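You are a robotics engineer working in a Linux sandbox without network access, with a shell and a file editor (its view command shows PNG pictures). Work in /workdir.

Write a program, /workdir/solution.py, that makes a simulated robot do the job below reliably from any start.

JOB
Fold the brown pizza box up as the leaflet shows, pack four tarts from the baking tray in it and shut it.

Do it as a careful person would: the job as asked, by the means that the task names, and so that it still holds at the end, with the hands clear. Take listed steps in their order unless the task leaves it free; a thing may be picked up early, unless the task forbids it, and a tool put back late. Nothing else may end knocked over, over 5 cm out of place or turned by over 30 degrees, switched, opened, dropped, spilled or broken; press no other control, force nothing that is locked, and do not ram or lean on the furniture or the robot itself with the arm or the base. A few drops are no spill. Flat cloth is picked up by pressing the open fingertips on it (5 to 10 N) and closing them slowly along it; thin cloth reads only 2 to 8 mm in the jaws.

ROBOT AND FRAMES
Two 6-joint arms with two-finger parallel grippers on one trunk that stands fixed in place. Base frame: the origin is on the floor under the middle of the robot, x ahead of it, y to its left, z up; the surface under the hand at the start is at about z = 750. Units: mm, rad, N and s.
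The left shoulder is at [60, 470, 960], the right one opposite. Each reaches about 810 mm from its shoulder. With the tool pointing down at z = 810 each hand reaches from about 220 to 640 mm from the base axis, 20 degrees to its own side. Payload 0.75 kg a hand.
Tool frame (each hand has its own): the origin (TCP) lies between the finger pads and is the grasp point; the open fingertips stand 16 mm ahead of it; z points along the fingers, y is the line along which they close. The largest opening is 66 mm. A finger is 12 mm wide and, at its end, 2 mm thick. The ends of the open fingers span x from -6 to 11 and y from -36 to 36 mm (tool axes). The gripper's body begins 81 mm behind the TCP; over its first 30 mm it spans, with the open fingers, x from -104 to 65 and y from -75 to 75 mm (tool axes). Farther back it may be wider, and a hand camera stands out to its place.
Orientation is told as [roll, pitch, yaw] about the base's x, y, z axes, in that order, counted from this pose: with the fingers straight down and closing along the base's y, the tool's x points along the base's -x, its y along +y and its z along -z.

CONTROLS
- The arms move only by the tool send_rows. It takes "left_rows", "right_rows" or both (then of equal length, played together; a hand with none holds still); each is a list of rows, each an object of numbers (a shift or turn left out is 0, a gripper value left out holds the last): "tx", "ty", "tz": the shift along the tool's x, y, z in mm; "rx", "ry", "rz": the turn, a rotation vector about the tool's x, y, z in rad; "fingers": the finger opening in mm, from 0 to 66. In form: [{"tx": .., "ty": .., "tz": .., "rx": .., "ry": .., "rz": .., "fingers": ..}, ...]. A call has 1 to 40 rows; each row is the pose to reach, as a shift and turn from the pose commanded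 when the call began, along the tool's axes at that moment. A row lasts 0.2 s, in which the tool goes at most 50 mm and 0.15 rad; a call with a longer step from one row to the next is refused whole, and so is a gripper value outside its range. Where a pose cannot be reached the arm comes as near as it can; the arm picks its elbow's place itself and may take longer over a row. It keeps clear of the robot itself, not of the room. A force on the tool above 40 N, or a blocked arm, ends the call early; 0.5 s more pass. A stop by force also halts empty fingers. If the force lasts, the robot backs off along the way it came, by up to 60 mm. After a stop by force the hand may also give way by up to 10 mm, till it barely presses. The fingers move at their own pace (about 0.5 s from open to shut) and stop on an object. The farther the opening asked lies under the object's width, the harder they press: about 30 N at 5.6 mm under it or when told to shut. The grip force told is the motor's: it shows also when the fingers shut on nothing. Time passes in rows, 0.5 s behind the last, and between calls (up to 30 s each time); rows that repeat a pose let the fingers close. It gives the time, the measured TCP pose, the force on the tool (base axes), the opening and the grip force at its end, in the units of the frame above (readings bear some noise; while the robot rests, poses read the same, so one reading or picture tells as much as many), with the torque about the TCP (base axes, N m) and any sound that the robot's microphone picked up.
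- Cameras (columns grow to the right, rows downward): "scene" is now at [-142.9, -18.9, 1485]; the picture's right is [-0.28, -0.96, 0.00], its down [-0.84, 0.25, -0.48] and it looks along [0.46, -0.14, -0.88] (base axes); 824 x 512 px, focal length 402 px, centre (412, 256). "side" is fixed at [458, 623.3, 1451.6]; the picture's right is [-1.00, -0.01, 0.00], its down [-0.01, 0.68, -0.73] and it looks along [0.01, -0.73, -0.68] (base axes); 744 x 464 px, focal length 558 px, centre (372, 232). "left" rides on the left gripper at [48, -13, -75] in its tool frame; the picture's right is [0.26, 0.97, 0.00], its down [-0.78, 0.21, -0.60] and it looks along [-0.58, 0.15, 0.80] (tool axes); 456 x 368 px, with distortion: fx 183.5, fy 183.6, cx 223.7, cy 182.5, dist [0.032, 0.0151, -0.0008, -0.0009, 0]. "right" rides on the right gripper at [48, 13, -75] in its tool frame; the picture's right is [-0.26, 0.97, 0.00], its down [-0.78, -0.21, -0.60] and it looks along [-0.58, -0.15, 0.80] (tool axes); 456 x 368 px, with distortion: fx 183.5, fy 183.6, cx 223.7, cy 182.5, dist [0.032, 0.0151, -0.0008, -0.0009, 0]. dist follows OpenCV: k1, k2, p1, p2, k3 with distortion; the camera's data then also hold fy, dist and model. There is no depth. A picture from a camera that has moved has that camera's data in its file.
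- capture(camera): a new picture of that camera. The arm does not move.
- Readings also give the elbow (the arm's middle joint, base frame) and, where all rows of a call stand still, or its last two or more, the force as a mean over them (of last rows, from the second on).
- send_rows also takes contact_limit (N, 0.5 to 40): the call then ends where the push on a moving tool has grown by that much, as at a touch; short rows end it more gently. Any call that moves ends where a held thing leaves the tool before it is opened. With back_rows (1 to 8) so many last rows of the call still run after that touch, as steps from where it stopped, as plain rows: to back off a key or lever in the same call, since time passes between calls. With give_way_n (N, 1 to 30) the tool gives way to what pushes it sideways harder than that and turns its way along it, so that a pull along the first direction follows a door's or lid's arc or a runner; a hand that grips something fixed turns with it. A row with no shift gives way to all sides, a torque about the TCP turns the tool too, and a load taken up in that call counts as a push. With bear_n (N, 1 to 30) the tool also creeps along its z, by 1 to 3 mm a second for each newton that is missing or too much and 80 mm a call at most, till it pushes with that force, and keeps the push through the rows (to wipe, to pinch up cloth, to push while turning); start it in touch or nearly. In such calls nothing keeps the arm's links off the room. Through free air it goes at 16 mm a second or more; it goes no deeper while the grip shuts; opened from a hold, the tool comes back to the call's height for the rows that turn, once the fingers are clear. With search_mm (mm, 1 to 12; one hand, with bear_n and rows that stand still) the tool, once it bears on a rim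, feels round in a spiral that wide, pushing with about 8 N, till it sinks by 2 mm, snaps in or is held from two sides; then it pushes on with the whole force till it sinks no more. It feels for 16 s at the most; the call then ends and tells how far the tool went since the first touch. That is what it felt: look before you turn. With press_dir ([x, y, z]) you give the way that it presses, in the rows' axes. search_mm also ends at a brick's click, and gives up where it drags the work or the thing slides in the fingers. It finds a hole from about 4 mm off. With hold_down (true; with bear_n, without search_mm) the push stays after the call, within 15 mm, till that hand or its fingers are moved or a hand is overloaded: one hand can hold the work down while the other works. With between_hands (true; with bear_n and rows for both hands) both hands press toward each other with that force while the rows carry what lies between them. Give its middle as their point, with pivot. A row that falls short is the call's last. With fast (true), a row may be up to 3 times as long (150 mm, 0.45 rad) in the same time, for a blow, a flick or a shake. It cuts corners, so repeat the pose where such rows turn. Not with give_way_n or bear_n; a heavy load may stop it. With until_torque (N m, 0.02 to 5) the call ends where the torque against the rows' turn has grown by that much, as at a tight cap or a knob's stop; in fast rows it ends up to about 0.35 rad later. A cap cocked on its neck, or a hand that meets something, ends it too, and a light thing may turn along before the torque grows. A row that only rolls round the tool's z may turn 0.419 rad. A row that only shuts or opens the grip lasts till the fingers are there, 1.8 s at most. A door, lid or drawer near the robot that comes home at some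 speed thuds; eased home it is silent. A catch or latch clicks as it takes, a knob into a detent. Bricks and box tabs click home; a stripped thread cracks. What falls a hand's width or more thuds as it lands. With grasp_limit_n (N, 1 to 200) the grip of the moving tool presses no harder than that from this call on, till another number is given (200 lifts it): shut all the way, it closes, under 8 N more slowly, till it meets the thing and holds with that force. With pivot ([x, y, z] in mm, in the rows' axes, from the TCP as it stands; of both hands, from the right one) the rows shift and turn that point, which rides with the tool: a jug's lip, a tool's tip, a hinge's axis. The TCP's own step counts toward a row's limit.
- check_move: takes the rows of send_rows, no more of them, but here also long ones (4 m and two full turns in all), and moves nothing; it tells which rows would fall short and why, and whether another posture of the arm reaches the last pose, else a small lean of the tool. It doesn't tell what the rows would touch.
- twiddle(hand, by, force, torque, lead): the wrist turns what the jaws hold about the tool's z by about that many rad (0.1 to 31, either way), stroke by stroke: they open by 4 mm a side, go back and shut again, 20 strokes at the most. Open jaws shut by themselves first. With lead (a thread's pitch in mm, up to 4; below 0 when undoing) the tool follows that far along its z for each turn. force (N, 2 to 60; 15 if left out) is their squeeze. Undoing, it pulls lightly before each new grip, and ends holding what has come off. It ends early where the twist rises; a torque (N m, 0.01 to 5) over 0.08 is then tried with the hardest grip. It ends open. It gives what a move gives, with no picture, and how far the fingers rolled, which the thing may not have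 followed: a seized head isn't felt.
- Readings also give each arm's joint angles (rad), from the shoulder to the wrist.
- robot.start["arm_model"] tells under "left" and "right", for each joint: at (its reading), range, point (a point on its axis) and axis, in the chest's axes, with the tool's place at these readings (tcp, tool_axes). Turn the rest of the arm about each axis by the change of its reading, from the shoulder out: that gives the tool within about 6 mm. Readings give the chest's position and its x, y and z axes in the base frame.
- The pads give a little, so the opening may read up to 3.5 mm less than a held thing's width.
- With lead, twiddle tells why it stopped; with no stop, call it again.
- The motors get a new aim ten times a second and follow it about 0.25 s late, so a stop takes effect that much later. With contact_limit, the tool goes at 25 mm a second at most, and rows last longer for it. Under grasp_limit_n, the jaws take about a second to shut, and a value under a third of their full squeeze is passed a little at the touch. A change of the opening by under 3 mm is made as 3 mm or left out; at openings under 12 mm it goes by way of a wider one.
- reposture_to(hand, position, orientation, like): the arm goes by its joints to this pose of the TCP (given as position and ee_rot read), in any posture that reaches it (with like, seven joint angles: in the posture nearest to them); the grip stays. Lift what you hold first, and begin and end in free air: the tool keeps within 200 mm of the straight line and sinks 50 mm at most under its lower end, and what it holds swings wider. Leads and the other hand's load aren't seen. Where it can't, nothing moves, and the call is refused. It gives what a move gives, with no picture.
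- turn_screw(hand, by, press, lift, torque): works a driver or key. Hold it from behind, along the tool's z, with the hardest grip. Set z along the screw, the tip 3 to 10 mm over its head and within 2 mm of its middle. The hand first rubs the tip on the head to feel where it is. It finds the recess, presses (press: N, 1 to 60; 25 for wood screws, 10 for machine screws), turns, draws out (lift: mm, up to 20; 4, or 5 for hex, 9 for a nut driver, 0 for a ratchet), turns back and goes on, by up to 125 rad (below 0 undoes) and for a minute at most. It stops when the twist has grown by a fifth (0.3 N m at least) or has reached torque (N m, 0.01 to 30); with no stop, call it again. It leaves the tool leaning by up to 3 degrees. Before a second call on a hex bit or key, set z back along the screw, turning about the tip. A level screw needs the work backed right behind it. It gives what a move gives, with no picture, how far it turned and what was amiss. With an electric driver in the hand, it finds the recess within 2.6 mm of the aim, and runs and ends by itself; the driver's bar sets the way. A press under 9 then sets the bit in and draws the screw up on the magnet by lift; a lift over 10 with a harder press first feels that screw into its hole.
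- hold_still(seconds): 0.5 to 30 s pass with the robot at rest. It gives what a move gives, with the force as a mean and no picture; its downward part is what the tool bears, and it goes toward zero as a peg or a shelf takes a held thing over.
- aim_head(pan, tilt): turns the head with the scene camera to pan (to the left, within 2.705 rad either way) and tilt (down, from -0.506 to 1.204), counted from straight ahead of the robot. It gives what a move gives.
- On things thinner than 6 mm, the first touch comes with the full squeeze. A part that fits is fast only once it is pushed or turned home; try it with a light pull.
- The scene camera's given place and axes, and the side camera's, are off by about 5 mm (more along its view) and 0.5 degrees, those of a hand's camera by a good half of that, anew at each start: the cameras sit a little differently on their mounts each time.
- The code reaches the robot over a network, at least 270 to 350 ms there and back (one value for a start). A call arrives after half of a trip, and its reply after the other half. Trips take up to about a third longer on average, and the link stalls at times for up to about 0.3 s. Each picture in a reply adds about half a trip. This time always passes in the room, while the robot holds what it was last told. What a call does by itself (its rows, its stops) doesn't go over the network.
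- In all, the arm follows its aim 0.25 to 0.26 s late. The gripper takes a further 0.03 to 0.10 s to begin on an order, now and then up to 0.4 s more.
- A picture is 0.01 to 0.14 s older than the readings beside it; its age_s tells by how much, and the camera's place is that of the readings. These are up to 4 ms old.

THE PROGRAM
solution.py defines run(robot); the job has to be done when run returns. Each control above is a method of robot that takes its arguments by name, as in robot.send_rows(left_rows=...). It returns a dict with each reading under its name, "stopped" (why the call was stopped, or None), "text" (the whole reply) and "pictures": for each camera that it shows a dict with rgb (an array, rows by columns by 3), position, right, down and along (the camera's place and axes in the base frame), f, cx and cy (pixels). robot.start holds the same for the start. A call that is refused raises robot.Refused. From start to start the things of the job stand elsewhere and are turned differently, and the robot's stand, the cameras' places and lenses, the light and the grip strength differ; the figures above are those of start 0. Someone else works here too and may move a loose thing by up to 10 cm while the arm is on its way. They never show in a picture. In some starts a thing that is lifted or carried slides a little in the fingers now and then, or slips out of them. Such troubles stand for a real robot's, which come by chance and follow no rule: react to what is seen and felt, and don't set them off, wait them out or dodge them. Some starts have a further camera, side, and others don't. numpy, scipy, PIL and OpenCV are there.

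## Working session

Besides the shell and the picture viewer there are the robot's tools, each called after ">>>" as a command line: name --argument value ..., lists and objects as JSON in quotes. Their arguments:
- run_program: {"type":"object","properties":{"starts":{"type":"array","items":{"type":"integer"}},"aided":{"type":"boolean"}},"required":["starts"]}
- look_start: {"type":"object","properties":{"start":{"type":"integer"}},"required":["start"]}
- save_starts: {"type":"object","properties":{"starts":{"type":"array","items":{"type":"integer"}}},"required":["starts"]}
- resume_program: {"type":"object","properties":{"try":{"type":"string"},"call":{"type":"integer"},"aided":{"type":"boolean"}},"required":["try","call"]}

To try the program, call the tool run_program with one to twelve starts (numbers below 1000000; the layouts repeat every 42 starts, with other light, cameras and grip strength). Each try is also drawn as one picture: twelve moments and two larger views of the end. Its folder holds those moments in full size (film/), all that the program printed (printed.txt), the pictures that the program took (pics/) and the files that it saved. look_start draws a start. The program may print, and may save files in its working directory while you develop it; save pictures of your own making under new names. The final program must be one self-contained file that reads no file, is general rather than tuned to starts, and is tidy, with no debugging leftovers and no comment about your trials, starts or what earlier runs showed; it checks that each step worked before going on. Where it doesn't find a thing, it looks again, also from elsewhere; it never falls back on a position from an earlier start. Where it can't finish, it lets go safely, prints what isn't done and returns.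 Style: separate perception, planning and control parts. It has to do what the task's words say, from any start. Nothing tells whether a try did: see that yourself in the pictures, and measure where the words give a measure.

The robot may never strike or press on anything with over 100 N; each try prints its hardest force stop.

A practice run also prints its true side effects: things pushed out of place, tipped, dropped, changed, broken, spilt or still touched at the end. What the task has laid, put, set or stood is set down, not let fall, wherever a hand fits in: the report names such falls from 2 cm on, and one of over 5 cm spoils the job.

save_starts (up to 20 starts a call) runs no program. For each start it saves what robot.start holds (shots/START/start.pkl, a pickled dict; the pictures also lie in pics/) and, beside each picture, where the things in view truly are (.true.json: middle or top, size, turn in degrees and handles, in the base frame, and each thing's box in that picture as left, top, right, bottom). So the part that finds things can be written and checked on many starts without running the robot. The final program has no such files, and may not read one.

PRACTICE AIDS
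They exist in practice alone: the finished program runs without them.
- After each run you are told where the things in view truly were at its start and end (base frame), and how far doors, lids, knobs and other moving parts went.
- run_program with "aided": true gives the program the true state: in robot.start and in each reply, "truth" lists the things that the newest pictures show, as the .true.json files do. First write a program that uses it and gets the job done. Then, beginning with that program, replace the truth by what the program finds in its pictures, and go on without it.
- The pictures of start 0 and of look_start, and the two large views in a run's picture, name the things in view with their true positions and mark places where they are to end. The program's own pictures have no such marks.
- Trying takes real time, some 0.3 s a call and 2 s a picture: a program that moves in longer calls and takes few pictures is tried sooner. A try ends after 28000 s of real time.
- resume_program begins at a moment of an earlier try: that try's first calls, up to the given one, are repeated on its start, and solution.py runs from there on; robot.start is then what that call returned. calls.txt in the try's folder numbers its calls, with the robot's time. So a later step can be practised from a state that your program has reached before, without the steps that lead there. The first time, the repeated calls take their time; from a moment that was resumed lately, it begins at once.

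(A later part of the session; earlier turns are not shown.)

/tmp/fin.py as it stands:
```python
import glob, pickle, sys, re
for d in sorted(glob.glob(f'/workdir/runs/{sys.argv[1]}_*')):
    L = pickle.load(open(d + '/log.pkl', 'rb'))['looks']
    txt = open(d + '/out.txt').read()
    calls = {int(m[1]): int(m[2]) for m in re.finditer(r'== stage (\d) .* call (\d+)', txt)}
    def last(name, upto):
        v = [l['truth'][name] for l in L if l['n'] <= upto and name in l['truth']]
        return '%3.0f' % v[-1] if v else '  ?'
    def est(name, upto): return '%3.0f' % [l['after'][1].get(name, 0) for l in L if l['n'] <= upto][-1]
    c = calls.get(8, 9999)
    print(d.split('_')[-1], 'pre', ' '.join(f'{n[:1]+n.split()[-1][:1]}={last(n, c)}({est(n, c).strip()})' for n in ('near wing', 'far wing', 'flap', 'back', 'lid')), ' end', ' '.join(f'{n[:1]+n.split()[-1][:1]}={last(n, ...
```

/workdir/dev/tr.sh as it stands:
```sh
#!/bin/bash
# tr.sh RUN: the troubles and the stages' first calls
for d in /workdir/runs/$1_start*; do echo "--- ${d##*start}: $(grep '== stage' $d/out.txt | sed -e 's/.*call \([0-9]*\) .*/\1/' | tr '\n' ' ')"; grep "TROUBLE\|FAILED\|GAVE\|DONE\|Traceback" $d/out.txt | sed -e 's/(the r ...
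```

```bash
cd /workdir && bash dev/tr.sh 084; python3 /tmp/fin.py 084
```

```text
--- 101: 0 14 222 250 359 435 463 526 633 
44 TROUBLE the right arm was row 7  at 40 N   pinch < crease < fold_sides
== DONE call 661 t1663
--- 105: 0 14 188 216 343 407 435 499 619 
== DONE call 647 t1587
--- 111: 0 12 172 200 349 423 451 515 635 
== DONE call 663 t1628
--- 56: 0 14 276 310 547 635 663 727 821 
138 TROUBLE the right arm was row 26  at 42 N  pinch < crease < fold_sides
== DONE call 849 t1906
--- 85: 0 12 180 208 315 387 415 478 598 
== DONE call 626 t1554
--- 87: 0 14 193 221 354 427 455 518 670 
570 TROUBLE a tart is not where it was seen pick < pack < pack_tarts
== DONE call 698 t1647
--- 90: 0 12 163 197 305 371 399 464 545 
== DONE call 573 t1415
--- 91: 0 12 183 211 337 412 440 504 626 
== DONE call 654 t1621
--- 93: 0 14 181 215 326 407 435 498 637 
579 TROUBLE a tart is not where it was seen pick < pack < pack_tarts
== DONE call 665 t1668
--- 95: 0 10 550 597 849 1018 1046 1111 1231 
248 TROUBLE the near side does not stay up crease < fold_sides
883 TROUBLE the left arm was row 7  at 44 N  po turn_over < roll < roll_front
904 TROUBLE the box is not where it was expected look < look < hover < turn_over < roll < roll_front
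951 TROUBLE the left arm was row 5 (left hand): the arm was blocked (hand on something outside); the commanded pose is now the measured one squeeze_wa
== DONE call 1259 t2828
--- 97: 0 10 202 230 343 430 458 521 641 
53 TROUBLE the right arm was row 12  at 40 N  pinch < crease < fold_sides
== DONE call 669 t1568
--- 98: 0 14 195 229 344 426 454 517 611 
== DONE call 639 t1536
start101 pre nw= 87(90) fw= 88(89) ff= 55(58) bb= 42(47) ll= 40(36)  end nw= 88(90) fw= 88(89) ff= 85(90) bb= 88(98) ll= 94(93) shuts 1 tips 1
start105 pre nw= 87(90) fw= 88(89) ff= 56(57) bb= 42(45) ll= 42(38)  end nw= 88(89) fw= 88(89) ff= 83(95) bb= 88(99) ll= 95(92) shuts 1 tips 1
start111 pre nw= 87(90) fw= 88(89) ff= 55(53) bb= 41(43) ll= 41(39)  end nw= 88(90) fw= 88(88) ff= 84(87) bb= 88(97) ll= 94(81) shuts 1 tips 1
start56 pre nw= 88(90) fw= 87(87) ff= 54(50) bb= 40(40) ll= 31(31)  end nw= 88(89) fw= 87(87) ff= 86(87) bb= 87(96) ll= 94(83) shuts 1 tips 1
start85 pre nw= 87(87) fw= 88(88) ff= 55(50) bb= 41(44) ll= 36(34)  end nw= 88(87) fw= 88(88) ff= 86(93) bb= 87(98) ll= 93(93) shuts 1 tips 1
start87 pre nw= 87(88) fw= 88(88) ff= 54(51) bb= 40(40) ll= 38(38)  end nw= 88(88) fw= 88(88) ff= 86(87) bb= 87(93) ll= 93(86) shuts 1 tips 1
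start90 pre nw= 88(90) fw= 89(89) ff= 55(50) bb= 40(43) ll= 40(36)  end nw= 88(90) fw= 89(89) ff= 84(91) bb= 88(97) ll= 95(93) shuts 1 tips 1
start91 pre nw= 88(91) fw= 88(90) ff= 56(54) bb= 40(42) ll= 40(39)  end nw= 88(91) fw= 88(89) ff= 84(87) bb= 88(97) ll= 95(92) shuts 1 tips 1
start93 pre nw= 87(89) fw= 88(89) ff= 55(57) bb= 42(46) ll= 40(35)  end nw= 88(89) fw= 88(89) ff= 85(87) bb= 88(96) ll= 94(82) shuts 1 tips 1
start95 pre nw= 84(84) fw= 87(85) ff= 55(50) bb= 38(43) ll= 39(31)  end nw= 88(84) fw= 87(85) ff= 85(94) bb= 88(99) ll= 94(91) shuts 1 tips 1
start97 pre nw= 87(90) fw= 88(89) ff= 55(55) bb= 46(49) ll= 35(32)  end nw= 88(90) fw= 88(89) ff= 84(87) bb= 88(94) ll= 94(84) shuts 1 tips 1
start98 pre nw= 86(88) fw= 88(89) ff= 55(56) bb= 44(48) ll= 35(31)  end nw= 88(89) fw= 88(89) ff= 85(87) bb= 87(94) ll= 94(84) shuts 1 tips 1
```

```bash
cd /workdir && grep -n -i "packed" runs/084_start97/out.txt | tail -5 | cut -c1-250; echo; sed -n 1,110p runs/084_start95/out.txt | cut -c1-190
```

```text
197:525 packed [0.22, 0.22, 0.34, 0.33, 0.33, 0.32] T [72 377 14] [150 348 14] [43 298 14] [122 270 14]
205:554 packed [-27 -19] [0.33, 0.32, 0.32, 0.29] T [-27 -21 13] [150 348 14] [72 377 14] [122 270 14]
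213:583 packed [-27 -21] [27 -27] [0.34, 0.32, 0.26, 0.21] T [-27 -21 13] [28 -27 13] [72 377 14] [150 348 14]
221:612 packed [-27 -21] [29 37] [27 -27] [0.32, 0.27, 0.23, 0.21] T [-27 -21 13] [28 -27 13] [30 37 13] [150 348 14]
229:641 packed [-26 -22] [-28 36] [30 36] [28 -28] [0.26, 0.25, 0.22, 0.21] T [-27 -21 13] [28 -27 13] [30 37 13] [-28 38 13]

== stage 0 finding the box call 0 t0
6 scan 0.75 [416 -226 -31] T[421 -241 -32]
8 lookR 139/15 s3 [426 -235 -31] z-1 T[421 -241 -32] 
10 lookR 95/13 s1 [435 -238 -32] z-0 T[421 -241 -32] 
== stage 1 folding the sides call 10 t17
12 lookR 81/16 s1 [435 -238 -32] z-0 T[421 -241 -32] 
20 nip -2.4 d5 in [-11 8] /12 out [47 6] w58 g9 F [-3 1 30]
22 regrip in [-10 8] /10 out [47 12] w57 g14 F [-2 6 28]
23 lifted in [-10 6] /10 out [27 24] w41 g0 F [3 3 15]
26 searched -0.43 [441 -246 -32] T[423 -242 -33]
26 lookR 114/47 s5 [437 -243 -32] z1 T[423 -242 -33] ns=7(1)
28 lookR 82/15 s1 [436 -241 -32] z-0 T[423 -242 -33] 
36 nip -2.1 d5 in [-12 8] /12 out [47 6] w59 g9 F [1 -0 27]
38 regrip in [-11 7] /11 out [47 11] w58 g14 F [-2 5 24]
39 lifted in [-6 6] /11 out [32 25] w42 g0 F [1 5 13]
42 searched -0.35 [446 -255 -32] T[431 -249 -33]
42 lookR 123/42 s5 [442 -253 -32] z1 T[431 -249 -33] ns=12(6)
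44 lookR 85/13 s1 [443 -249 -33] z-0 T[431 -249 -33] 
48 nip d5 in [-11 8] /13 out [47 7] w58 g12 F [-0 -0 19]
49 swept 67 in [-15 5] /11 out [15 35] w43 g0 F [1 2 16]
53 lookR 122/42 s4 [447 -259 -31] z1 T[436 -255 -32] 
55 lookR 86/13 s1 [447 -256 -32] z-0 T[436 -255 -32] 
59 nip d8 in [-13 8] /13 out [48 7] w61 g11 F [-0 -1 14]
60 swept 71 in [-26 5] /15 out [5 35] w43 g0 F [-2 3 19]
64 searched -0.26 [457 -270 -32] T[447 -263 -32]
64 lookR 123/43 s3 [456 -267 -30] z1 T[447 -263 -32] 
66 lookR 84/13 s1 [457 -263 -31] z-0 T[447 -263 -32] 
72 nip d2 in [-11 8] /13 out [47 7] w59 g12 F [3 -1 17]
73 swept 69 in [-11 5] /12 out [19 35] w42 g0 F [1 1 16]
77 searched -0.26 [457 -273 -29] T[447 -268 -31]
77 lookR 121/42 s2 [456 -272 -30] z1 T[447 -268 -31] 
79 lookR 85/13 s1 [458 -269 -31] z-0 T[447 -268 -31] 
83 nip d5 in [-12 8] /13 out [47 7] w59 g11 F [-1 -1 17]
84 swept 69 in [-16 5] /12 out [15 35] w43 g0 F [0 2 18]
88 lookR 122/42 s2 [460 -279 -29] z0 T[451 -275 -31] 
90 lookR 85/12 s1 [461 -275 -30] z-0 T[451 -275 -31] 
94 nip d8 in [-10 8] /13 out [47 7] w57 g11 F [-1 -0 15]
95 swept 67 in [-20 5] /11 out [10 34] w42 g0 F [-1 4 18]
99 lookR 125/41 s2 [467 -286 -29] z0 T[460 -284 -30] 
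101 lookR 85/12 s0 [470 -284 -29] z-0 T[460 -284 -30] 
105 nip d2 in [-11 8] /13 out [48 7] w59 g11 F [2 -2 16]
106 swept 68 in [-7 6] /13 out [25 37] w45 g0 F [0 2 18]
110 lookR 123/40 s1 [468 -291 -29] z0 T[461 -286 -30] 
112 lookR 86/14 s1 [471 -286 -30] z-0 T[461 -286 -30] 
116 nip d5 in [-11 7] /13 out [48 6] w59 g11 F [-1 0 14]
117 swept 68 in [-17 6] /12 out [14 36] w43 g0 F [-2 3 19]
121 lookR 126/40 s1 [476 -299 -29] z0 T[469 -293 -30] 
123 lookR 85/12 s1 [479 -294 -29] z-0 T[469 -293 -30] 
127 nip d8 in [-11 7] /13 out [48 6] w59 g10 F [1 -1 15]
128 swept 69 in [-20 5] /13 out [10 33] w41 g0 F [-1 5 21]
132 lookR 125/41 s2 [483 -306 -27] z0 T[477 -301 -29] 
134 lookR 84/13 s1 [486 -302 -28] z-0 T[477 -301 -29] 
138 nip d2 in [-12 7] /12 out [48 6] w60 g11 F [1 -3 16]
139 swept 67 in [-8 5] /13 out [24 38] w46 g0 F [0 2 18]
143 lookR 123/40 s1 [482 -308 -27] z0 T[477 -302 -29] ns=24(7)
145 lookR 76/24 s1 [485 -303 -28] z-0 T[477 -302 -29] ns=20(7)
149 nip d2 in [-14 7] /14 out [47 6] w61 g11 F [0 -1 20]
150 swept 82 in [-12 6] /17 out [15 33] w39 g0 F [-1 2 17]
154 lookR 124/41 s0 [483 -309 -28] z-0 T[477 -303 -29] ns=14(7)
156 lookR 85/11 s1 [486 -304 -28] z-0 T[477 -303 -29] 
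162 nip d5 in [-12 7] /13 out [47 6] w59 g11 F [1 -1 16]
163 swept 70 in [-14 6] /13 out [17 36] w43 g0 F [-1 3 20]
167 lookR 125/42 s1 [490 -316 -26] z-0 T[485 -311 -28] 
169 lookR 85/12 s1 [494 -312 -27] z-0 T[485 -311 -28] 
174 nip d8 in [-9 7] /13 out [48 6] w57 g9 F [1 -2 16]
175 swept 68 in [-19 6] /11 out [12 35] w42 g0 F [-2 5 20]
179 lookR 123/42 s1 [496 -321 -25] z-0 T[491 -315 -26] 
181 lookR 115/3 s4 [496 -313 -26] z-0 T[491 -315 -26] 
186 nip d2 in [-9 8] /13 out [47 7] w56 g7 F [1 -2 16]
187 swept 69 in [-5 9] /10 out [24 38] w41 g0 F [-1 3 19]
191 lookR 124/42 s1 [500 -321 -25] z-0 T[494 -315 -26] 
193 lookR 85/12 s1 [502 -317 -26] z-1 T[494 -315 -26] 
197 nip d5 in [-12 7] /13 out [47 6] w60 g10 F [0 -1 15]
198 swept 68 in [-15 6] /13 out [16 36] w43 g0 F [-1 5 19]
202 lookR 125/40 s1 [509 -327 -24] z-0 T[502 -322 -25] ns=15(8)
204 lookR 84/14 s0 [510 -323 -25] z-1 T[502 -322 -25] 
209 nip d5 in [-10 7] /13 out [48 7] w58 g11 F [1 -3 17]
210 swept 71 in [-12 6] /12 out [17 35] w41 g0 F [1 1 19]
214 searched -0.27 [510 -333 -25] T[503 -324 -25]
214 lookR 123/42 s0 [509 -330 -23] z-0 T[503 -324 -25] 
216 lookR 85/13 s1 [511 -325 -24] z-1 T[503 -324 -25] 
221 nip d8 in [-11 7] /13 out [48 7] w59 g11 F [-1 -1 15]
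222 swept 70 in [-21 6] /13 out [10 36] w44 g0 F [-2 3 20]
226 lookR 127/40 s1 [517 -334 -22] z-1 T[512 -328 -23] 
228 lookR 85/13 s0 [519 -330 -23] z-1 T[512 -328 -23] 
232 nip d2 in [-12 7] /13 out [48 6] w60 g11 F [2 -3 16]
233 swept 72 in [-10 6] /14 out [21 36] w43 g0 F [1 2 17]
237 lookR 124/40 s0 [522 -338 -22] z-1 T[517 -331 -24] ns=19(11)
239 lookR 86/13 s1 [524 -334 -23] z-1 T[517 -331 -24] 
243 nip d2 in [-13 7] /14 out [47 6] w60 g10 F [1 -1 14]
244 swept 77 in [-13 7] /15 out [17 35] w41 g0 F [1 2 17]
248 searched -0.26 [528 -348 -23] T[523 -336 -23]
248 lookR 123/43 s1 [529 -343 -22] z-1 T[523 -336 -23] 
Setback: the near side does not stay up.
248 TROUBLE the near side does not stay up crease:1622 < fold_sides:2014
254 scan 0.85 [511 -323 -24] T[523 -336 -23]
256 lookR 126/41 s3 [529 -343 -22] z-0 T[523 -336 -23] 
258 lookR 73/24 s1 [529 -340 -23] z-1 T[523 -336 -23] 
261 lookR 125/41 s0 [504 -346 -21] z-1 T[499 -340 -22] 
263 lookR 84/14 s1 [506 -342 -22] z-1 T[499 -340 -22] 
267 nip d5 in [-11 7] /14 out [47 6] w58 g11 F [1 -1 15]
268 swept 75 in [-16 6] /13 out [17 37] w45 g5 F [-2 6 20]
272 lookR 125/40 s1 [511 -353 -20] z-1 T[506 -347 -22] ns=24(19)
274 lookR 85/14 s1 [514 -348 -21] z-1 T[506 -347 -22] 
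279 nip d5 in [-12 7] /15 out [44 7] w56 g7 F [1 -1 16]
280 swept 82 in [-15 6] /13 out [15 36] w42 g10 F [-2 5 17]
284 lookR 128/39 s1 [521 -358 -21] z-1 T[516 -351 -22] ns=36(32)
286 lookR 83/16 s1 [523 -354 -22] z-1 T[516 -351 -22] 
291 nip d5 in [-16 7] /20 out [40 7] w55 g5 F [0 -2 11]
292 swept 156 in [-27 7] /18 out [4 32] w41 g12 F [-5 7 29]
```

```bash
cd /workdir && sed -n 1,175p src/d_plan.py; grep -n "def tips" -A22 dev/harness.py
```

```text
# ==========================================================================
# Planning: places and steps, in the box frame unless said otherwise
# ==========================================================================

# A tip frame, the opening, the force to push with and how far along the tool's y that force acts.
Step = namedtuple('Step', 'tip fingers push lever', defaults=(None, np.zeros(3), 0.0))
PRESS, HARDEST_PRESS, HOVER, OVER_LID = 14.0, 35.0, 70.0, 280.0

PARKS = {'left': shift(300, 420, 980) @ turn(z=-15) @ DOWN, 'right': shift(280, -580, 1030) @ turn(z=-20) @ DOWN}
LOW_VIEW = shift(-20, -120, 140) @ turn(z=90) @ DOWN
HIGH_VIEW = shift(10, -115, OVER_LID) @ turn(z=-90) @ DOWN
WALL_VIEW = shift(10, -40, 150) @ turn(z=60) @ DOWN
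PACKING_VIEW = shift(-10, 0, 150) @ turn(z=60) @ DOWN
RIDGE_VIEW = shift(-70, 90, 130) @ turn(x=-25) @ DOWN
SURVEYS = {
    'right': [shift(0, -130, 140) @ turn(z=90) @ DOWN,
              shift(-130, -150, 110) @ turn(x=30) @ DOWN,
              shift(-30, -40, 140) @ turn(z=-70) @ turn(x=30) @ DOWN,
              shift(-70, -60, 90) @ turn(z=90) @ turn(x=35) @ DOWN],
    'left': [shift(0, 150, 140) @ turn(x=-20) @ turn(z=-90) @ DOWN,
             RIDGE_VIEW,
             shift(-30, 110, 110) @ turn(x=-35) @ turn(z=-50) @ DOWN]}


def downward(force):
    return np.array([0, 0, -force])


def above(tip, rises, fingers=None):
    return [Step(shift(z=rise) @ tip, fingers) for rise in rises]


def behind(tip, distances, fingers=None):
    return [Step(tip @ shift(z=-distance), fingers) for distance in distances]


def pressing(tip, forces):
    return [Step(tip, None, downward(force)) for force in forces]


def between(start, end, count):
    """Folds on the way from one set to another."""
    return [{**start, **{name: start.get(name, 0.0) * (1 - share) + angle * share for name, angle in end.items()}}
            for share in np.linspace(0, 1, count)]


def rest_after(angle):
    """Where a crease comes to rest after it was held at this angle."""
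    return 0.64 * angle - 6.5


# ---- where the box is worked on (base frame) ----

SEARCH_MIDDLE = shift(420, -240, TABLE)  # the middle of the right hand's part of the table


def first_station(box, edge):
    """The nearest place where the flat blank's near side lies on the table and within reach."""
    x = np.clip(box[0, 3], max(edge + 160, 420), max(edge + 160, 500))
    y = np.clip(box[1, 3], -420, math.sqrt(max(450 ** 2 - (x - 60) ** 2, 140 ** 2)) - 470)
    return shift(x, y, TABLE) @ turn(z=heading(box))


def folding_station(edge, tarts):
    x = np.clip(edge + 150, 420, 465)
    return shift(x, min(-290 - 0.7 * (x - 420), min(tart[1] for tart in tarts) - 280), TABLE)


def over_lid(tip, bearing):
    """Tip frames above the standing lid, the nearest to this one first: more upright, then nearer to the shoulder."""
    raised = shift(z=max(TABLE + OVER_LID - tip[2, 3], 0)) @ tip
    upright = shift(*raised[:3, 3]) @ turn(z=heading(raised @ DOWN)) @ DOWN
    return ([blend(raised, upright, share) for share in (0, 0.3, 0.6, 1)]
            + [shift(-back * cos(bearing), -back * sin(bearing)) @ upright for back in range(25, 250, 25)])


def shared_station(edge, tarts):
    """A place that both hands reach, clear of the tarts."""
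    x = np.clip(edge + 100, 365, np.clip(edge + 75, 402, 412))
    return shift(x, np.clip(min(tart[1] for tart in tarts) - 210, -213 - 0.75 * (402 - x), -205), TABLE)


# ---- the walls ----

def crease_frame(name):
    """A panel's crease in the flat blank's coordinates, with y toward the panel."""
    panel = PANELS[name]
    return shift(*panel.crease) @ turn(z=math.degrees(math.atan2(panel.axis[1], panel.axis[0])))


DRAG_GRIP = shift(-30, -20, CARD) @ turn(z=90) @ DOWN
CARRY_GRIP = crease_frame('near side') @ shift(z=CARD / 2) @ turn(x=-5) @ shift(z=WALL - 16) @ DOWN

# What is folded by pinching: each hinge's share of the fold, its crease and length, how far in
# from the crease a fingertip may press, the angle that it should rest at and the angle to bend it to.
Flap = namedtuple('Flap', 'hinges crease length inset rest goal')
FLAPS = {
    'near side': Flap({'near side': 1}, crease_frame('near side'), WALL, 54, 83, 156),
    'far side': Flap({'far side': 1}, crease_frame('far side'), WALL, 54, 83, 156),
    'inner wall': Flap({'top': 0.08, 'inner': 0.92}, shift(0, 145.5), 46.0, 42, 84, 172),
    'front wall': Flap({'front': 1}, crease_frame('front'), 54.5, 54, 25, 76),
}
DRAGS = (5.0, 8.0, 2.0)


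def folded(flap, angle):
    return {hinge: share * angle for hinge, share in flap.hinges.items()}


# The hand's yaw on each ear before it is folded, which leaves the wrist room to twist it.
EARS = {'far back ear': 90, 'near back ear': -90, 'near front ear': 90, 'far front ear': -90}
EAR_PUSHES, EAR_TILTS = (3.0, 4.0, 2.0), (0.0, 1.5, 3.5)


def ear_grip(name, folds, tilt=0.0, radius=30.0, depth=15.0):
    """The tip frame that holds an ear by its faces from above.  A tilt presses the box's other end on the table."""
    side = PANELS[name].parent
    x, y = PANELS[side].crease[0], PANELS[name].crease[1]
    upright = shift(x, y + math.copysign(radius, y), WALL - depth) @ turn(z=EARS[name]) @ DOWN
    ear = panel_frames(folds | {side: np.clip(folds[side], 80, 84)})[name]
    grip = ear @ inv(panel_frames({side: 90})[name]) @ upright
    return shift(0, y) @ turn(x=math.copysign(tilt, y)) @ shift(0, -y) @ grip


class Pinch:
    """Steps for folding a flap whose parent panel lies on the table: the inner fingertip presses on
    the parent, inset from the crease, while the outer one works the flap.  On a low flap the whole hand also
    drags inward, which relieves the inner fingertip.  The crease frame lies on the table with y toward the flap."""
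    GAP, SQUEEZE, LEVEL, FIRM = 6.0, 7.0, -3.0, 23.0

    def __init__(self, flap, flipped, angle, drag=0.0):
        self.crease, self.length, self.goal, self.angle = flap.crease, flap.length, flap.goal, angle
        self.drag = drag if angle < 40 else 0.0
        self.reach = flap.length * cos(min(angle, 90)) + CARD / 2 * sin(angle)
        self.inset = min(flap.inset, OPEN - self.reach - self.GAP)
        self.flip = turn(z=180 * flipped)
        self.sign = -1 if flipped else 1
        self.reached, self.way_back = angle, []

    def step(self, roll, width, press=PRESS, rise=0.0, drag=0.0):
        tilt = width * sin(roll) + CARD
        anchor = shift(0, -self.inset, CARD - min(tilt, 0) + 3.2 * sin(max(roll, 0)) + rise)
        tip = self.crease @ anchor @ turn(x=roll) @ shift(0, width / 2) @ DOWN @ self.flip
        push = self.crease[:3, :3] @ (0, -drag, -press)
        return Step(tip, width, push, -self.sign * width / 2 * np.clip(tilt, -1, 1))

    def above(self, height):
        return self.step(0, OPEN, 0, height).tip

    def rolls(self):
        return [self.step(roll, 50).tip for roll in range(0, 49, 4)]

    def near(self, roll):
        return [self.step(roll, OPEN, 0, rise) for rise in (40, 18, 9, 7)]

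    def land(self, roll):
        return ([self.step(roll, OPEN, 0, rise) for rise in (4, 2, 0.5)]
                + [self.step(roll, OPEN, press) for press in (5, 10, PRESS)])

    def nip(self):
        return self.reach + self.inset - self.SQUEEZE

    def anchor(self, tip, width):
        """Takes over where the fingers, at this tip frame and opening, have nipped the flap's edge."""
        inner = apply(inv(self.crease) @ tip, (0, -self.sign * width / 2, 0))[1]
        self.inset = max(width - self.reach + 0.095 * self.length * sin(self.angle), 4)
        self.crease = self.crease @ shift(y=inner + self.inset)

    def stuck(self, roll):
        """The opening and the flap's angle at this roll, if the nipped edge sticks on the outer finger."""
        depth = self.length * sin(self.angle)
        rise = min(depth + self.inset * sin(roll), self.length)
        width = math.sqrt(self.length ** 2 - rise ** 2) + self.inset * cos(roll) - 0.095 * depth
54:    def tips(s, p, tag):
55-        R = s.right; C = R.box @ p.crease; T = inv(C) @ R.tip(); w = R.reading('width')
56-        a, b = apply(T, [(0, -p.sign * w / 2, 0), (0, p.sign * w / 2, 0)])
57-        print(s.robot.n, tag, 'in', f0(a[1:]), '/%.0f' % p.inset, 'out', f0(b[1:]), 'w%.0f g%.0f' % (w, R.reading('grasp_force')), 'F', f0(C[:3, :3].T @ R.reading('force')))
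58-    def tell_tart(s, arm, near, tart):
59-        T = s.robot.true_tarts()
60-        print(s.robot.n, 'tart', arm.name, f0(near[:2]), None if tart is None else f1(tart[:2]), 'T' + f0(min(T, key=lambda t: np.linalg.norm(t - near))) if T else '', SC[-6:]); SC.clear()
61-    def tell_packed(s):
62-        b = s.robot.true_box()
63-        print(s.robot.n, 'packed', *[f0(t[:2]) for t in s.packed], SC[-6:], 'T', *[f0(apply(inv(b), t)) for t in s.robot.true_tarts() if b is not None]); SC.clear()
64-    def tell_trouble(s, e):
65-        print(s.robot.n, 'TROUBLE', str(e)[:150], ' < '.join('%s:%d' % (f.name, f.lineno) for f in traceback.extract_tb(e.__traceback__)[::-1] if f.name not in ('carry_out', 'repeat', '<lambda>', 'send', 'follow', 'work')))
66-        s.peek('', 'scene'); s.troubles = getattr(s, 'troubles', 0) + 1
67-        if s.troubles >= MAX_TROUBLES: raise KeyboardInterrupt
68-    def save(s, name):
69-        arms = {a.name: {k: v for k, v in a.__dict__.items() if k not in ('robot', 'chain', 'calibration', 'reply', 'other')} | {'reply': {k: v for k, v in a.reply.items() if k not in ('pictures', 'truth', 'arm_model', 'text')}, 'chain': a.chain.__dict__,
70-                'calibration': {k: v for k, v in a.calibration.__dict__.items() if k != 'chain'}} for a in (s.right, s.left)}
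71-        pickle.dump(dict(n=s.robot.n, time=s.robot.time, eyes={k: p['position'] for k, p in s.robot.last.get('pictures', {}).items()}, arms=arms, job={k: v for k, v in s.__dict__.items() if k not in ('robot', 'right', 'left', 'shape', 'troubles')}, shape=s.shape.__dict__), open(f'state_{name}.pkl', 'wb'))
72-PEEK, MAX_TROUBLES, LAST = True, 4, 99
73-def exp(bench):
74-    for number in range(getattr(bench, 'stage', 0), min(len(STAGES), LAST + 1)):
75-        bench.stage = number; bench.save(number); name, stage = STAGES[number]
76-        print('== stage', number, name, 'call', bench.robot.n, 't%.0f' % bench.robot.time)
```

```bash
cd /workdir && sed -n 111,420p runs/084_start95/out.txt | grep -v "lookR\|searched" | cut -c1-170
```

```text
308 nip d5 in [-19 7] /22 out [36 6] w55 g6 F [0 -2 14]
309 swept 156 in [-17 6] /19 out [-10 12] w8 g0 F [-2 3 19]
321 swept 156 in [-36 7] /39 out [-17 20] w23 g5 F [0 1 20]
328 reopened -0.29 [524 -376 -20] T[519 -369 -21]
345 nip -2.1 d5 in [-13 7] /12 out [47 4] w60 g9 F [1 -4 21]
347 regrip in [-13 8] /12 out [46 12] w60 g13 F [-1 9 20]
348 lifted in [-13 8] /12 out [26 27] w43 g0 F [-0 5 20]
358 nip d5 in [-11 7] /12 out [49 7] w60 g12 F [-0 -1 17]
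359 swept 66 in [-16 7] /13 out [16 39] w45 g0 F [-0 -0 13]
370 nip d8 in [-13 7] /12 out [48 7] w61 g11 F [-2 2 19]
371 swept 68 in [-21 8] /14 out [11 38] w44 g0 F [1 -1 15]
381 nip d2 in [-10 7] /12 out [49 7] w59 g10 F [0 -2 16]
382 swept 66 in [-13 7] /12 out [20 40] w47 g0 F [-0 -2 16]
392 nip d5 in [-11 7] /13 out [47 7] w58 g12 F [0 -2 19]
393 swept 68 in [-14 8] /12 out [17 38] w44 g0 F [-0 -0 13]
403 nip d8 in [-10 7] /12 out [48 7] w58 g11 F [1 -3 18]
   STOP 404 stopped in row 10 (right hand): the held thing left the tool; the comm [-1.1, -1.1, 1.1]
406 swept 66 in [-18 7] /11 out [11 36] w42 g0 F [4 -8 29]
423 nip d2 in [-12 7] /13 out [49 6] w60 g11 F [1 -4 18]
424 swept 70 in [-12 7] /14 out [19 39] w44 g0 F [0 -4 15]
435 nip d5 in [-14 7] /12 out [48 6] w62 g10 F [0 -2 21]
436 swept 69 in [-15 8] /15 out [17 39] w45 g0 F [1 -2 13]
447 nip d8 in [-12 7] /13 out [47 6] w59 g11 F [-1 -2 17]
448 swept 67 in [-17 8] /13 out [14 38] w44 g0 F [1 -1 14]
459 nip d2 in [-14 7] /12 out [47 6] w61 g10 F [2 -2 20]
460 swept 69 in [-14 8] /14 out [18 40] w45 g0 F [-0 -1 13]
471 nip d5 in [-13 8] /13 out [46 6] w60 g11 F [1 -2 13]
472 swept 69 in [-16 8] /13 out [16 39] w44 g0 F [1 -1 13]
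478 reopened -0.29 [369 -324 3] T[362 -316 1]
488 nip d8 in [-12 7] /15 out [48 7] w60 g11 F [-0 -3 21]
489 swept 83 in [-22 8] /16 out [10 39] w44 g11 F [-1 5 14]
500 nip d8 in [-17 7] /16 out [43 6] w60 g10 F [2 -5 18]
501 swept 90 in [-23 8] /18 out [5 35] w39 g4 F [2 1 15]
511 nip d8 in [-18 7] /20 out [38 6] w56 g7 F [3 -4 21]
   STOP 512 stopped in row 25 (right hand): the held thing left the tool; the comm [1.4, 0.5, 0.3]
514 swept 156 in [-20 8] /19 out [-11 15] w12 g1 F [-0 1 7]
526 swept 156 in [-37 8] /39 out [-20 21] w22 g3 F [-1 3 7]
543 swept 156 in [-47 10] /48 out [-25 24] w27 g4 F [-1 2 8]
   STOP 545 stopped in row 1 (right hand): the held thing left the tool; the comma [1.4, -0.7, 4.1]
== stage 2 folding the ears call 550 t1227
553 twisted tip [75 -59 34] err [-0 1 1] F [-4 -1 4] w2 g21
560 twisted tip [-75 -59 34] err [3 1 0] F [-0 1 6] w3 g21
567 twisted tip [-75 60 34] err [2 1 0] F [3 2 2] w2 g23
574 twisted tip [75 62 34] err [-2 2 1] F [-2 0 6] w2 g23
591 twisted tip [76 61 32] err [-1 1 -2] F [-4 -1 2] w2 g23
== stage 3 creasing the front wall call 597 t1383
608 nip -2.1 d5 in [-14 6] /14 out [45 4] w59 g8 F [1 2 22]
610 regrip in [-15 6] /13 out [44 10] w59 g14 F [4 8 20]
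611 lifted in [-13 6] /13 out [31 27] w48 g6 F [3 6 18]
621 nip d5 in [-14 6] /14 out [45 6] w59 g11 F [1 -1 18]
622 swept 59 in [-15 5] /13 out [16 37] w45 g0 F [-1 -1 17]
641 nip -1.8 d8 in [-15 6] /14 out [45 4] w60 g8 F [4 1 21]
643 regrip in [-21 6] /14 out [39 10] w60 g13 F [2 7 21]
644 lifted in [-17 7] /14 out [25 27] w47 g2 F [2 6 18]
670 nip -1.8 d2 in [-16 6] /14 out [44 4] w60 g9 F [-0 0 21]
672 regrip in [-15 6] /14 out [44 10] w59 g14 F [4 6 18]
673 lifted in [-12 6] /14 out [31 27] w48 g5 F [4 5 15]
682 nip d2 in [-14 6] /14 out [46 5] w60 g11 F [-1 -1 16]
683 swept 66 in [-11 4] /15 out [20 36] w44 g0 F [0 1 15]
693 nip d2 in [-13 6] /15 out [44 6] w57 g10 F [-4 -4 17]
694 swept 72 in [-12 5] /13 out [19 36] w44 g1 F [-1 1 18]
704 nip d2 in [-17 7] /17 out [38 5] w55 g7 F [-1 -4 16]
705 swept 85 in [-16 4] /14 out [10 31] w37 g0 F [-0 -2 15]
716 swept 172 in [-24 8] /25 out [-11 14] w14 g9 F [-3 -1 17]
731 nip -2.4 d5 in [-4 7] /6 out [50 5] w54 g2 F [-1 -2 23]
733 regrip in [-4 7] /4 out [39 10] w44 g0 F [-0 2 19]
734 lifted in [-6 6] /4 out [32 25] w42 g0 F [1 3 11]
752 nip -2.4 d8 in [-4 7] /6 out [49 5] w54 g2 F [-3 -3 28]
754 regrip in [-5 7] /4 out [39 10] w44 g0 F [1 7 20]
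755 lifted in [-7 6] /4 out [31 25] w43 g0 F [3 6 14]
768 nip -2.4 d2 in [-4 7] /6 out [50 5] w54 g3 F [-3 -3 28]
770 regrip in [-4 7] /4 out [40 10] w44 g2 F [-1 -1 21]
771 lifted in [-5 6] /4 out [33 25] w43 g0 F [1 -0 13]
794 nip -1.8 d5 in [-5 7] /6 out [50 5] w54 g2 F [-2 -5 25]
796 regrip in [-4 7] /4 out [38 9] w43 g0 F [-2 2 24]
797 lifted in [-6 6] /4 out [31 24] w42 g0 F [2 2 15]
813 nip -2.4 d8 in [-5 7] /6 out [56 5] w62 g8 F [1 1 26]
815 regrip in [-11 7] /8 out [49 11] w60 g13 F [2 8 22]
816 lifted in [-11 6] /8 out [36 29] w53 g12 F [1 7 14]
826 nip d8 in [-7 7] /7 out [57 6] w64 g10 F [0 1 15]
827 swept 67 in [-18 4] /11 out [20 43] w53 g10 F [-3 2 15]
843 nip d8 in [-10 7] /12 out [45 6] w55 g6 F [-2 -4 20]
844 swept 76 in [-14 5] /9 out [18 30] w40 g0 F [-3 1 19]
== stage 4 rolling the front wall over call 849 t1940
859 lookL 198/15 s1 [362 -210 -2] z-0 T[359 -202 -2] front=41(48)
861 lookL 200/56 s2 [361 -207 -1] z-0 T[359 -202 -2] 
863 lookL 192/3 s1 [361 -208 -2] z-1 T[359 -202 -2] fbe=90(82)
865 lookL 201/14 s2 [362 -208 -1] z0 T[359 -202 -2] fbe=89(82)
872 lookL 158/23 s1 [362 -209 -1] z-1 T[359 -202 -2] fbe=89(82)
875 raised tip [-58 67 52] err [0 1 -1] F [-5 13 2] w66 g0
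877 turning tip [-57 75 48] err [1 -3 11] F [-3 9 19] w38 g5
881 turned tip [-57 75 42] err [1 -3 6] F [-8 18 29] w39 g6
   STOP 882 stopped in row 7 (left hand): the force on the tool passed its limit a [-2.8, 6.3, 6.5]
Setback: the left arm was stopped in row 7 (left hand): the force on the tool passed its limit at 44 N (the readings are from after the stop); the commanded pose is now t
883 TROUBLE the left arm was stopped in row 7 (left hand): the force on the tool passed its limit at 44 N (the readings are from after the stop); the commanded po turn_ov
892 scan 0.83 [358 -191 -1] T[362 -208 0]
896 lookL 202/39 s0 [365 -207 0] z-0 T[362 -208 0] top=35(1) fbe=89(82)
898 lookL 200/36 s4 [363 -205 0] z0 T[362 -208 0] top=33(1) fbe=89(82)
900 lookL 179/11 s2 [363 -207 0] z-1 T[362 -208 0] top=33(1) fbe=90(82)
902 lookL 189/32 s1 [363 -207 0] z1 T[362 -208 0] top=32(1) fbe=90(82)
Setback: the box is not where it was expected.
904 TROUBLE the box is not where it was expected look:1432 < look:2173 < hover:1442 < turn_over:1664 < roll:2040 < roll_front:2049
910 scan 0.82 [359 -193 -2] T[362 -208 0]
914 lookL 222/16 s0 [363 -206 0] z-0 T[362 -208 0] top=33(1) fbe=90(82)
916 lookL 203/29 s2 [363 -204 -0] z1 T[362 -208 0] top=30(1) fbe=90(82)
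918 lookL 178/11 s1 [363 -206 0] z0 T[362 -208 0] top=30(1) fbe=90(82)
920 lookL 201/34 s1 [363 -205 0] z1 T[362 -208 0] top=29(1) fbe=89(82)
928 lookL 137/55 s1 [364 -205 -0] z-0 T[362 -208 0] top=30(1) fbe=89(82)
933 raised tip [-59 65 54] err [-1 -1 1] F [-0 2 2] w66 g1
935 turning tip [-61 76 35] err [-3 -3 6] F [3 -8 9] w38 g5
937 turned tip [-61 78 29] err [-3 -1 1] F [-2 1 14] w37 g5
938 turning tip [-60 79 24] err [-2 -1 0] F [0 -5 16] w35 g6
938 turned tip [-60 79 24] err [-2 -1 0] F [0 -5 16] w35 g6
939 hooked tip [-60 80 22] err [-2 -0 -2] F [2 -9 13] w27 g7
   STOP 944 stopped in row 3 (left hand): the held thing left the tool; the comman [0.9, 0.5, 0.8]
948 astride tip [55 87 35] err [-1 9 10] F [6 5 -2] w36 g0
949 squeezed tip [55 96 36] err [-1 8 11] F [-3 -4 1] w14 g15
   STOP 950 stopped in row 5 (left hand): the arm was blocked (hand on something o [-1.6, 3.1, 1.2]
   REFUSED right [0 -10 -13]
Setback: the left arm was stopped in row 5 (left hand): the arm was blocked (hand on something outside); the commanded pose is now the measured one.
951 TROUBLE the left arm was stopped in row 5 (left hand): the arm was blocked (hand on something outside); the commanded pose is now the measured one squeeze_wall:1701 <
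961 scan 0.83 [371 -185 -4] T[369 -197 -2]
965 lookL 222/5 s1 [372 -193 -1] z0 T[369 -197 -2] nfe=90(83) ffe=90(83) fbe=91(82)
967 lookL 222/15 s0 [372 -194 -1] z1 T[369 -197 -2] nfe=90(83) ffe=90(83) fbe=91(82)
969 lookL 184/8 s0 [372 -194 -1] z1 T[369 -197 -2] nfe=90(83) ffe=90(83) fbe=91(82)
971 lookL 216/23 s1 [372 -194 -1] z1 T[369 -197 -2] nfe=90(83) ffe=90(83) fbe=91(82)
979 lookL 175/16 s2 [372 -195 -1] z-1 T[369 -196 -2] ffe=90(83) fbe=91(82)
981 raised tip [-58 65 54] err [-0 -1 0] F [-3 7 2] w66 g1
983 turning tip [-58 79 30] err [-0 0 1] F [2 -3 7] w37 g3
983 turned tip [-58 79 30] err [-0 0 1] F [2 -3 7] w37 g3
984 turning tip [-59 80 25] err [-1 -0 1] F [0 -1 11] w34 g4
984 turned tip [-59 80 25] err [-1 -0 1] F [0 -1 11] w34 g4
985 hooked tip [-59 80 24] err [-1 -0 0] F [3 -6 8] w26 g5
   STOP 991 stopped in row 5 (left hand): the held thing left the tool; the comman [0.9, 1.4, 0.4]
   REFUSED left [-6 -1 -1]
   REFUSED right [-8 3 -17]
994 astride tip [48 83 16] err [-8 5 -9] F [5 4 -1] w36 g0
995 squeezed tip [47 94 18] err [-9 6 -7] F [-3 -2 0] w9 g17
998 pinched tip [47 94 18] err [-9 6 -7] F [-3 -2 1] w10 g8
999 lookL 202/14 s4 [365 -192 -1] z1 T[361 -192 -2] top=58(57) inner=122(121) ns=90(88) fbe=91(82)
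1005 ridge 6 [-2 4 8]
1006 ridge 11 [-0 0 13]
1007 ridge 16 [-1 1 19]
1008 ridge 21 [2 -4 27]
   TEXT 1009 heard: click, click
1009 ridge 25 [3 -6 32]
1009 right tip [47 94 15] err [-9 6 -10] F [4 2 7] w9 g8
1011 ridge 25 [3 -7 32]
== stage 5 raising the back wall call 1018 t2263
1022 tipped tip [45 -127 179] err [-0 -0 1] F [-4 -0 9] w10 g8
1035 lookL 197/15 s1 [361 -191 -3] z-1 T[356 -192 -3] 
1039 ridge 6 [0 1 6]
1040 ridge 11 [3 -4 13]
1041 ridge 16 [3 -6 20]
1042 ridge 21 [3 -5 27]
1043 ridge 24 [4 -6 32]
== stage 6 folding the lid call 1046 t2348
1048 lookL 239/3 s5 [359 -188 -3] z-2 T[355 -188 -3] top=84(94) inner=96(86)
1050 lookL 243/11 s3 [359 -188 -3] z-1 T[355 -188 -3] top=84(94) inner=96(86)
1052 held tip [-87 31 30] err [-1 -2 0] F [-3 5 2] w2 g23
1059 bent tip [-0 -33 165] err [-0 -3 1] F [-2 -3 1] w2 g15
1070 twisted tip [73 -122 182] err [5 -4 2] F [5 1 2] w2 g23
1081 twisted tip [59 -138 181] err [2 -1 3] F [2 3 -0] w2 g23
1092 twisted tip [-59 -152 174] err [-1 -3 -3] F [-6 -5 2] w3 g23
1103 twisted tip [-1 -166 198] err [-1 2 -1] F [-3 -2 0] w2 g23
== stage 7 packing the tarts call 1111 t2530
1115 packed [0.28, 0.26, 0.32, 0.31, 0.3, 0.29] T [211 392 14] [128 382 14] [137 299 14] [220 308 14]
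1119 tart left [508 108] [508.4 107.1] T[504 106 764] [0.29, 0.26, 0.41, 0.36, 0.27, 0.23]
1121 tart left [508 108] [508.0 107.4] T[504 106 764] [0.44, 0.37, 0.3, 0.19]
1124 gripped tip [138 296 13] err [0 -4 1] F [-1 0 1] w46 g4
1132 tart right [382 -28] [381.7 -28.3] T[375 -22 760] [0.46, 0.37, 0.35, 0.29]
1134 tart right [382 -28] [381.9 -28.0] T[375 -22 760] [0.46, 0.35, 0.34, 0.26]
1137 gripped tip [12 165 7] err [-0 -2 -5] F [-2 -5 2] w45 g2
```

```bash
cd /workdir && sed -n 175,235p src/d_plan.py; for r in 078 082 083 084; do for d in runs/${r}_start*; do s=${d##*start}; echo "$((s%42)) $r $s nips $(grep -c ' nip ' $d/out.txt) prise $(grep -c 'lifted in' $d/out.txt) lost $(grep 'lifted in' $d/out.txt | grep -c ' g[012] ') sw0 $(grep 'swept [0-9][0-9] ' $d/out.txt | grep -c ' g[012] ')"; done; done | sort -n | column -c 200
```

```text
        width = math.sqrt(self.length ** 2 - rise ** 2) + self.inset * cos(roll) - 0.095 * depth
        return width, roll + math.degrees(math.asin(rise / self.length))

    def lift(self, start, end):
        """Rolls the hand about the firmly pressed inner tip, with the grip left as it is."""
        self.reached, self.way_back = self.stuck(end)[1], np.linspace((end, self.stuck(end)[0]), (20, OPEN), 5)
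        return [self.step(roll, self.stuck(roll)[0], self.FIRM, drag=self.drag)._replace(fingers=None)
                for roll in np.linspace(start, end, int((end - start) / 2) + 2)[1:]]

    def fold(self, roll):
        """The nipped edge sticks on the outer finger while the hand rolls about the inner tip.  Once the
        flap is steep enough to slide on the finger, the outer tip sweeps it round the crease."""
        stuck, goal, sweeps = self.stuck, self.goal, self.goal > 115
        end = next((now for now in np.arange(roll + 2, 46) if stuck(now)[1] > (now + 55 if sweeps else goal)), 46)
        rolls = np.linspace(roll + 2, end, int((end - roll) / 4.5) + 2)
        steps = [self.step(now, stuck(now)[0], drag=self.drag) for now in rolls]
        if self.angle < 40:
            steps = [step._replace(fingers=max(stuck(end)[0] - self.SQUEEZE, 0)) for step in steps]
        last, self.reached = (end, stuck(end)[0]), stuck(end)[1]
        if end == 46 or not sweeps:
            self.way_back = np.linspace(last, (min(end, 20), OPEN), 6)
            return steps
        radius = min(0.6 * self.length, 0.62 * self.inset)

        def on_arc(at):
            x, z = self.inset + radius * cos(at) + CARD / 2 * sin(at), radius * sin(at) - CARD * cos(at)
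            return math.degrees(math.atan2(z, x)), math.hypot(x, z)

        path = list(np.linspace(last, on_arc(115), int((46 - end) / 2.5) + 5)[1:])
        path += [on_arc(at) for at in np.linspace(115, goal, 9)[1:]]
        self.reached, self.way_back = goal, [on_arc(at) for at in np.linspace(goal, 100, 6)]
        return steps + [self.step(*place) for place in path]

    def release(self, opening):
        """The hand eases off and rolls back before it lifts, as a steeply rolled tip may have dug into the card."""
        steps = [self.step(*self.way_back[0], PRESS / 2)._replace(fingers=None)] * 2
        for roll, width in self.way_back[1:]:
            opening = min(width, opening + 6)
            steps.append(self.step(roll, opening, PRESS / 2))
        steps += [self.step(roll, opening, 0, rise)._replace(fingers=None) for rise in (2, 8, 15)]
        for share in np.linspace(0, 1, 5)[1:]:
            steps.append(self.step(roll * (1 - 0.4 * share), opening + (OPEN - opening) * share, 0, 16 + 8 * share))
        return steps + [self.step(0.45 * roll, OPEN, 0, 45), self.step(0.3 * roll, OPEN, 0, 70)]


class RollOver:
    """The left hand's steps for rolling the inner wall over the ears while the box is held down.  The hand leans
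    outward: its lower fingertip pushes the front wall upright, then the upper one presses the inner wall round."""
    UPRIGHT, OUTER, INNER, TORQUE, PLACE = 88.0, 35.0, 30.0, 130.0, -58.0
    HOOKED = {'front': UPRIGHT, 'top': 52, 'inner': 88}

    def __init__(self, folds):
        self.folds = folds

    def hand(self, lower_tip, width, lean, back=0.0):
        return shift(*lower_tip) @ turn(x=-lean) @ shift(self.PLACE, -width / 2, back) @ DOWN

    def wall_push(self, angle, torque=0.0, gap=0.0, back=0.0):
        wall = panel_frames({'front': angle})['front']
        lean = np.interp(angle, (40, self.UPRIGHT), (45, 32))
        tip = self.hand(apply(wall, (0, 91.5 + self.OUTER, 0)) + (0, gap, 0), OPEN, lean, back)bash: column: command not found
```

```bash
cd /workdir && for r in 078 082 083 084; do for d in runs/${r}_start*; do s=${d##*start}; echo "$((s%42)) $r $s n$(grep -c ' nip ' $d/out.txt) p$(grep -c 'lifted in' $d/out.txt) l$(grep 'lifted in' $d/out.txt | grep -c ' g[012] ') s$(grep 'swept [0-9][0-9] ' $d/out.txt | grep -c ' g[012] ') |"; done; done | sort -n | paste - - - -
```

```text
0 078 42 n17 p4 l1 s5 |	0 083 84 n23 p8 l4 s13 |	1 083 43 n19 p7 l2 s4 |	1 084 85 n16 p5 l1 s1 |
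2 078 44 n14 p5 l1 s0 |	3 078 45 n18 p4 l2 s4 |	3 084 87 n18 p6 l1 s4 |	5 078 47 n13 p4 l1 s2 |
5 082 173 n16 p5 l1 s5 |	6 078 48 n16 p5 l2 s1 |	6 084 90 n16 p4 l1 s3 |	7 078 49 n15 p5 l2 s5 |
7 084 91 n19 p5 l2 s3 |	8 083 50 n24 p10 l5 s4 |	9 078 51 n16 p6 l2 s1 |	9 084 93 n16 p4 l2 s3 |
10 078 52 n19 p5 l1 s4 |	11 078 53 n21 p8 l4 s6 |	11 084 95 n52 p11 l8 s33 |	12 078 54 n15 p5 l2 s3 |
13 078 55 n16 p7 l4 s5 |	13 084 97 n18 p6 l2 s6 |	14 083 56 n14 p3 l1 s5 |	14 084 56 n28 p12 l8 s6 |
14 084 98 n18 p5 l1 s5 |	15 078 57 n16 p4 l2 s5 |	16 083 58 n18 p5 l1 s4 |	17 084 101 n18 p4 l1 s4 |
18 082 60 n16 p4 l1 s2 |	18 083 102 n21 p7 l1 s11 |	19 082 61 n18 p5 l2 s9 |	20 083 62 n18 p5 l2 s6 |
21 082 63 n22 p8 l2 s7 |	21 084 105 n17 p5 l2 s6 |	22 082 64 n18 p6 l2 s4 |	23 082 149 n21 p6 l1 s3 |
23 082 23 n14 p4 l0 s3 |	24 083 66 n20 p7 l3 s5 |	25 082 151 n17 p5 l1 s2 |	25 082 25 n17 p5 l1 s2 |
25 083 193 n17 p5 l1 s5 |	26 082 68 n19 p8 l4 s4 |	27 082 69 n17 p5 l2 s4 |	27 084 111 n18 p6 l2 s6 |
28 083 70 n19 p6 l1 s6 |	30 082 72 n19 p8 l4 s7 |	30 083 114 n16 p3 l0 s3 |	31 083 73 n20 p6 l2 s3 |
```

```bash
cd /workdir && for s in 90 85 56; do echo "-- $s"; grep " nip \|lifted in\|swept \|regrip" runs/084_start$s/out.txt | head -14 | cut -c1-100; done; cat runs/084_start95/out.txt | grep -i "mount" | head -3; ls runs/084_start95 | head -30
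```

```text
-- 90
27 nip -2.1 d5 in [-10 2] /12 out [48 0] w59 g8 F [0 -0 23]
29 regrip in [-11 2] /11 out [47 6] w58 g14 F [-2 6 27]
30 lifted in [-6 3] /11 out [40 26] w51 g11 F [-2 9 26]
39 nip d5 in [-8 2] /13 out [49 2] w57 g10 F [1 -0 12]
40 swept 66 in [-12 3] /10 out [20 35] w45 g5 F [-5 8 25]
49 nip d5 in [-13 3] /16 out [44 2] w56 g9 F [2 -4 16]
50 swept 85 in [-15 3] /14 out [14 32] w40 g12 F [-3 7 25]
59 nip d5 in [-17 3] /21 out [38 2] w56 g7 F [4 -3 14]
60 swept 156 in [-18 3] /19 out [-10 10] w11 g0 F [-1 1 20]
70 swept 156 in [-42 4] /46 out [-21 19] w25 g8 F [-2 2 25]
95 nip -1.8 d5 in [-14 3] /12 out [47 0] w62 g10 F [-0 2 21]
97 regrip in [-20 3] /14 out [41 6] w61 g15 F [-2 10 23]
98 lifted in [-19 3] /14 out [24 24] w48 g0 F [-2 8 22]
106 nip d5 in [-12 3] /13 out [47 2] w59 g12 F [1 -3 18]
-- 85
31 nip -1.8 d5 in [-12 2] /12 out [47 0] w59 g8 F [-1 -2 28]
33 regrip in [-11 3] /11 out [47 6] w59 g13 F [-2 5 26]
34 lifted in [-5 4] /11 out [40 27] w50 g12 F [-1 8 24]
42 nip d5 in [-10 3] /13 out [48 2] w58 g9 F [3 -2 15]
43 swept 71 in [-14 5] /12 out [19 37] w46 g3 F [-1 7 13]
59 nip d5 in [-14 3] /17 out [43 2] w56 g10 F [1 -1 18]
60 swept 93 in [-18 5] /16 out [10 32] w39 g12 F [-0 4 19]
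69 nip d5 in [-18 3] /21 out [37 2] w55 g8 F [1 -4 14]
70 swept 156 in [-16 4] /19 out [-7 12] w12 g1 F [-1 2 21]
81 swept 156 in [-44 5] /47 out [-23 20] w26 g9 F [-3 3 25]
106 nip -1.8 d5 in [-12 3] /12 out [48 1] w60 g9 F [3 -4 21]
108 regrip in [-16 3] /12 out [44 7] w60 g13 F [-2 8 20]
109 lifted in [-16 4] /12 out [25 23] w45 g0 F [-2 5 19]
121 nip -2.4 d5 in [-10 3] /12 out [47 0] w57 g9 F [0 -2 19]
-- 56
25 nip -2.4 d5 in [-11 6] /12 out [49 4] w60 g9 F [-0 1 28]
27 regrip in [-13 7] /12 out [47 10] w60 g15 F [-2 3 27]
28 lifted in [-7 9] /12 out [38 32] w50 g12 F [-0 8 26]
38 nip d5 in [-10 6] /13 out [48 6] w58 g9 F [0 -2 14]
39 swept 71 in [-18 9] /13 out [12 38] w42 g0 F [0 5 21]
51 nip d8 in [-10 6] /14 out [48 6] w58 g10 F [1 -2 13]
52 swept 75 in [-23 9] /13 out [7 37] w41 g0 F [-1 3 23]
64 nip d2 in [-10 6] /13 out [49 5] w59 g10 F [0 -2 14]
65 swept 75 in [-13 8] /14 out [17 37] w41 g0 F [1 -0 19]
76 nip d5 in [-10 6] /14 out [49 5] w59 g9 F [1 -2 14]
77 swept 76 in [-17 9] /14 out [13 36] w40 g0 F [1 3 22]
88 nip d8 in [-10 6] /14 out [48 5] w58 g10 F [-0 -2 12]
89 swept 77 in [-22 8] /14 out [10 38] w43 g10 F [0 6 24]
102 nip d8 in [-12 5] /17 out [44 3] w56 g10 F [-1 -0 14]
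calls.txt
film
film.png
log.pkl
out.txt
pics
printed.txt
solution.py
state_0.pkl
state_1.pkl
state_2.pkl
state_3.pkl
state_4.pkl
state_5.pkl
state_6.pkl
state_7.pkl
state_8.pkl
state_9.pkl
state_end.pkl
```

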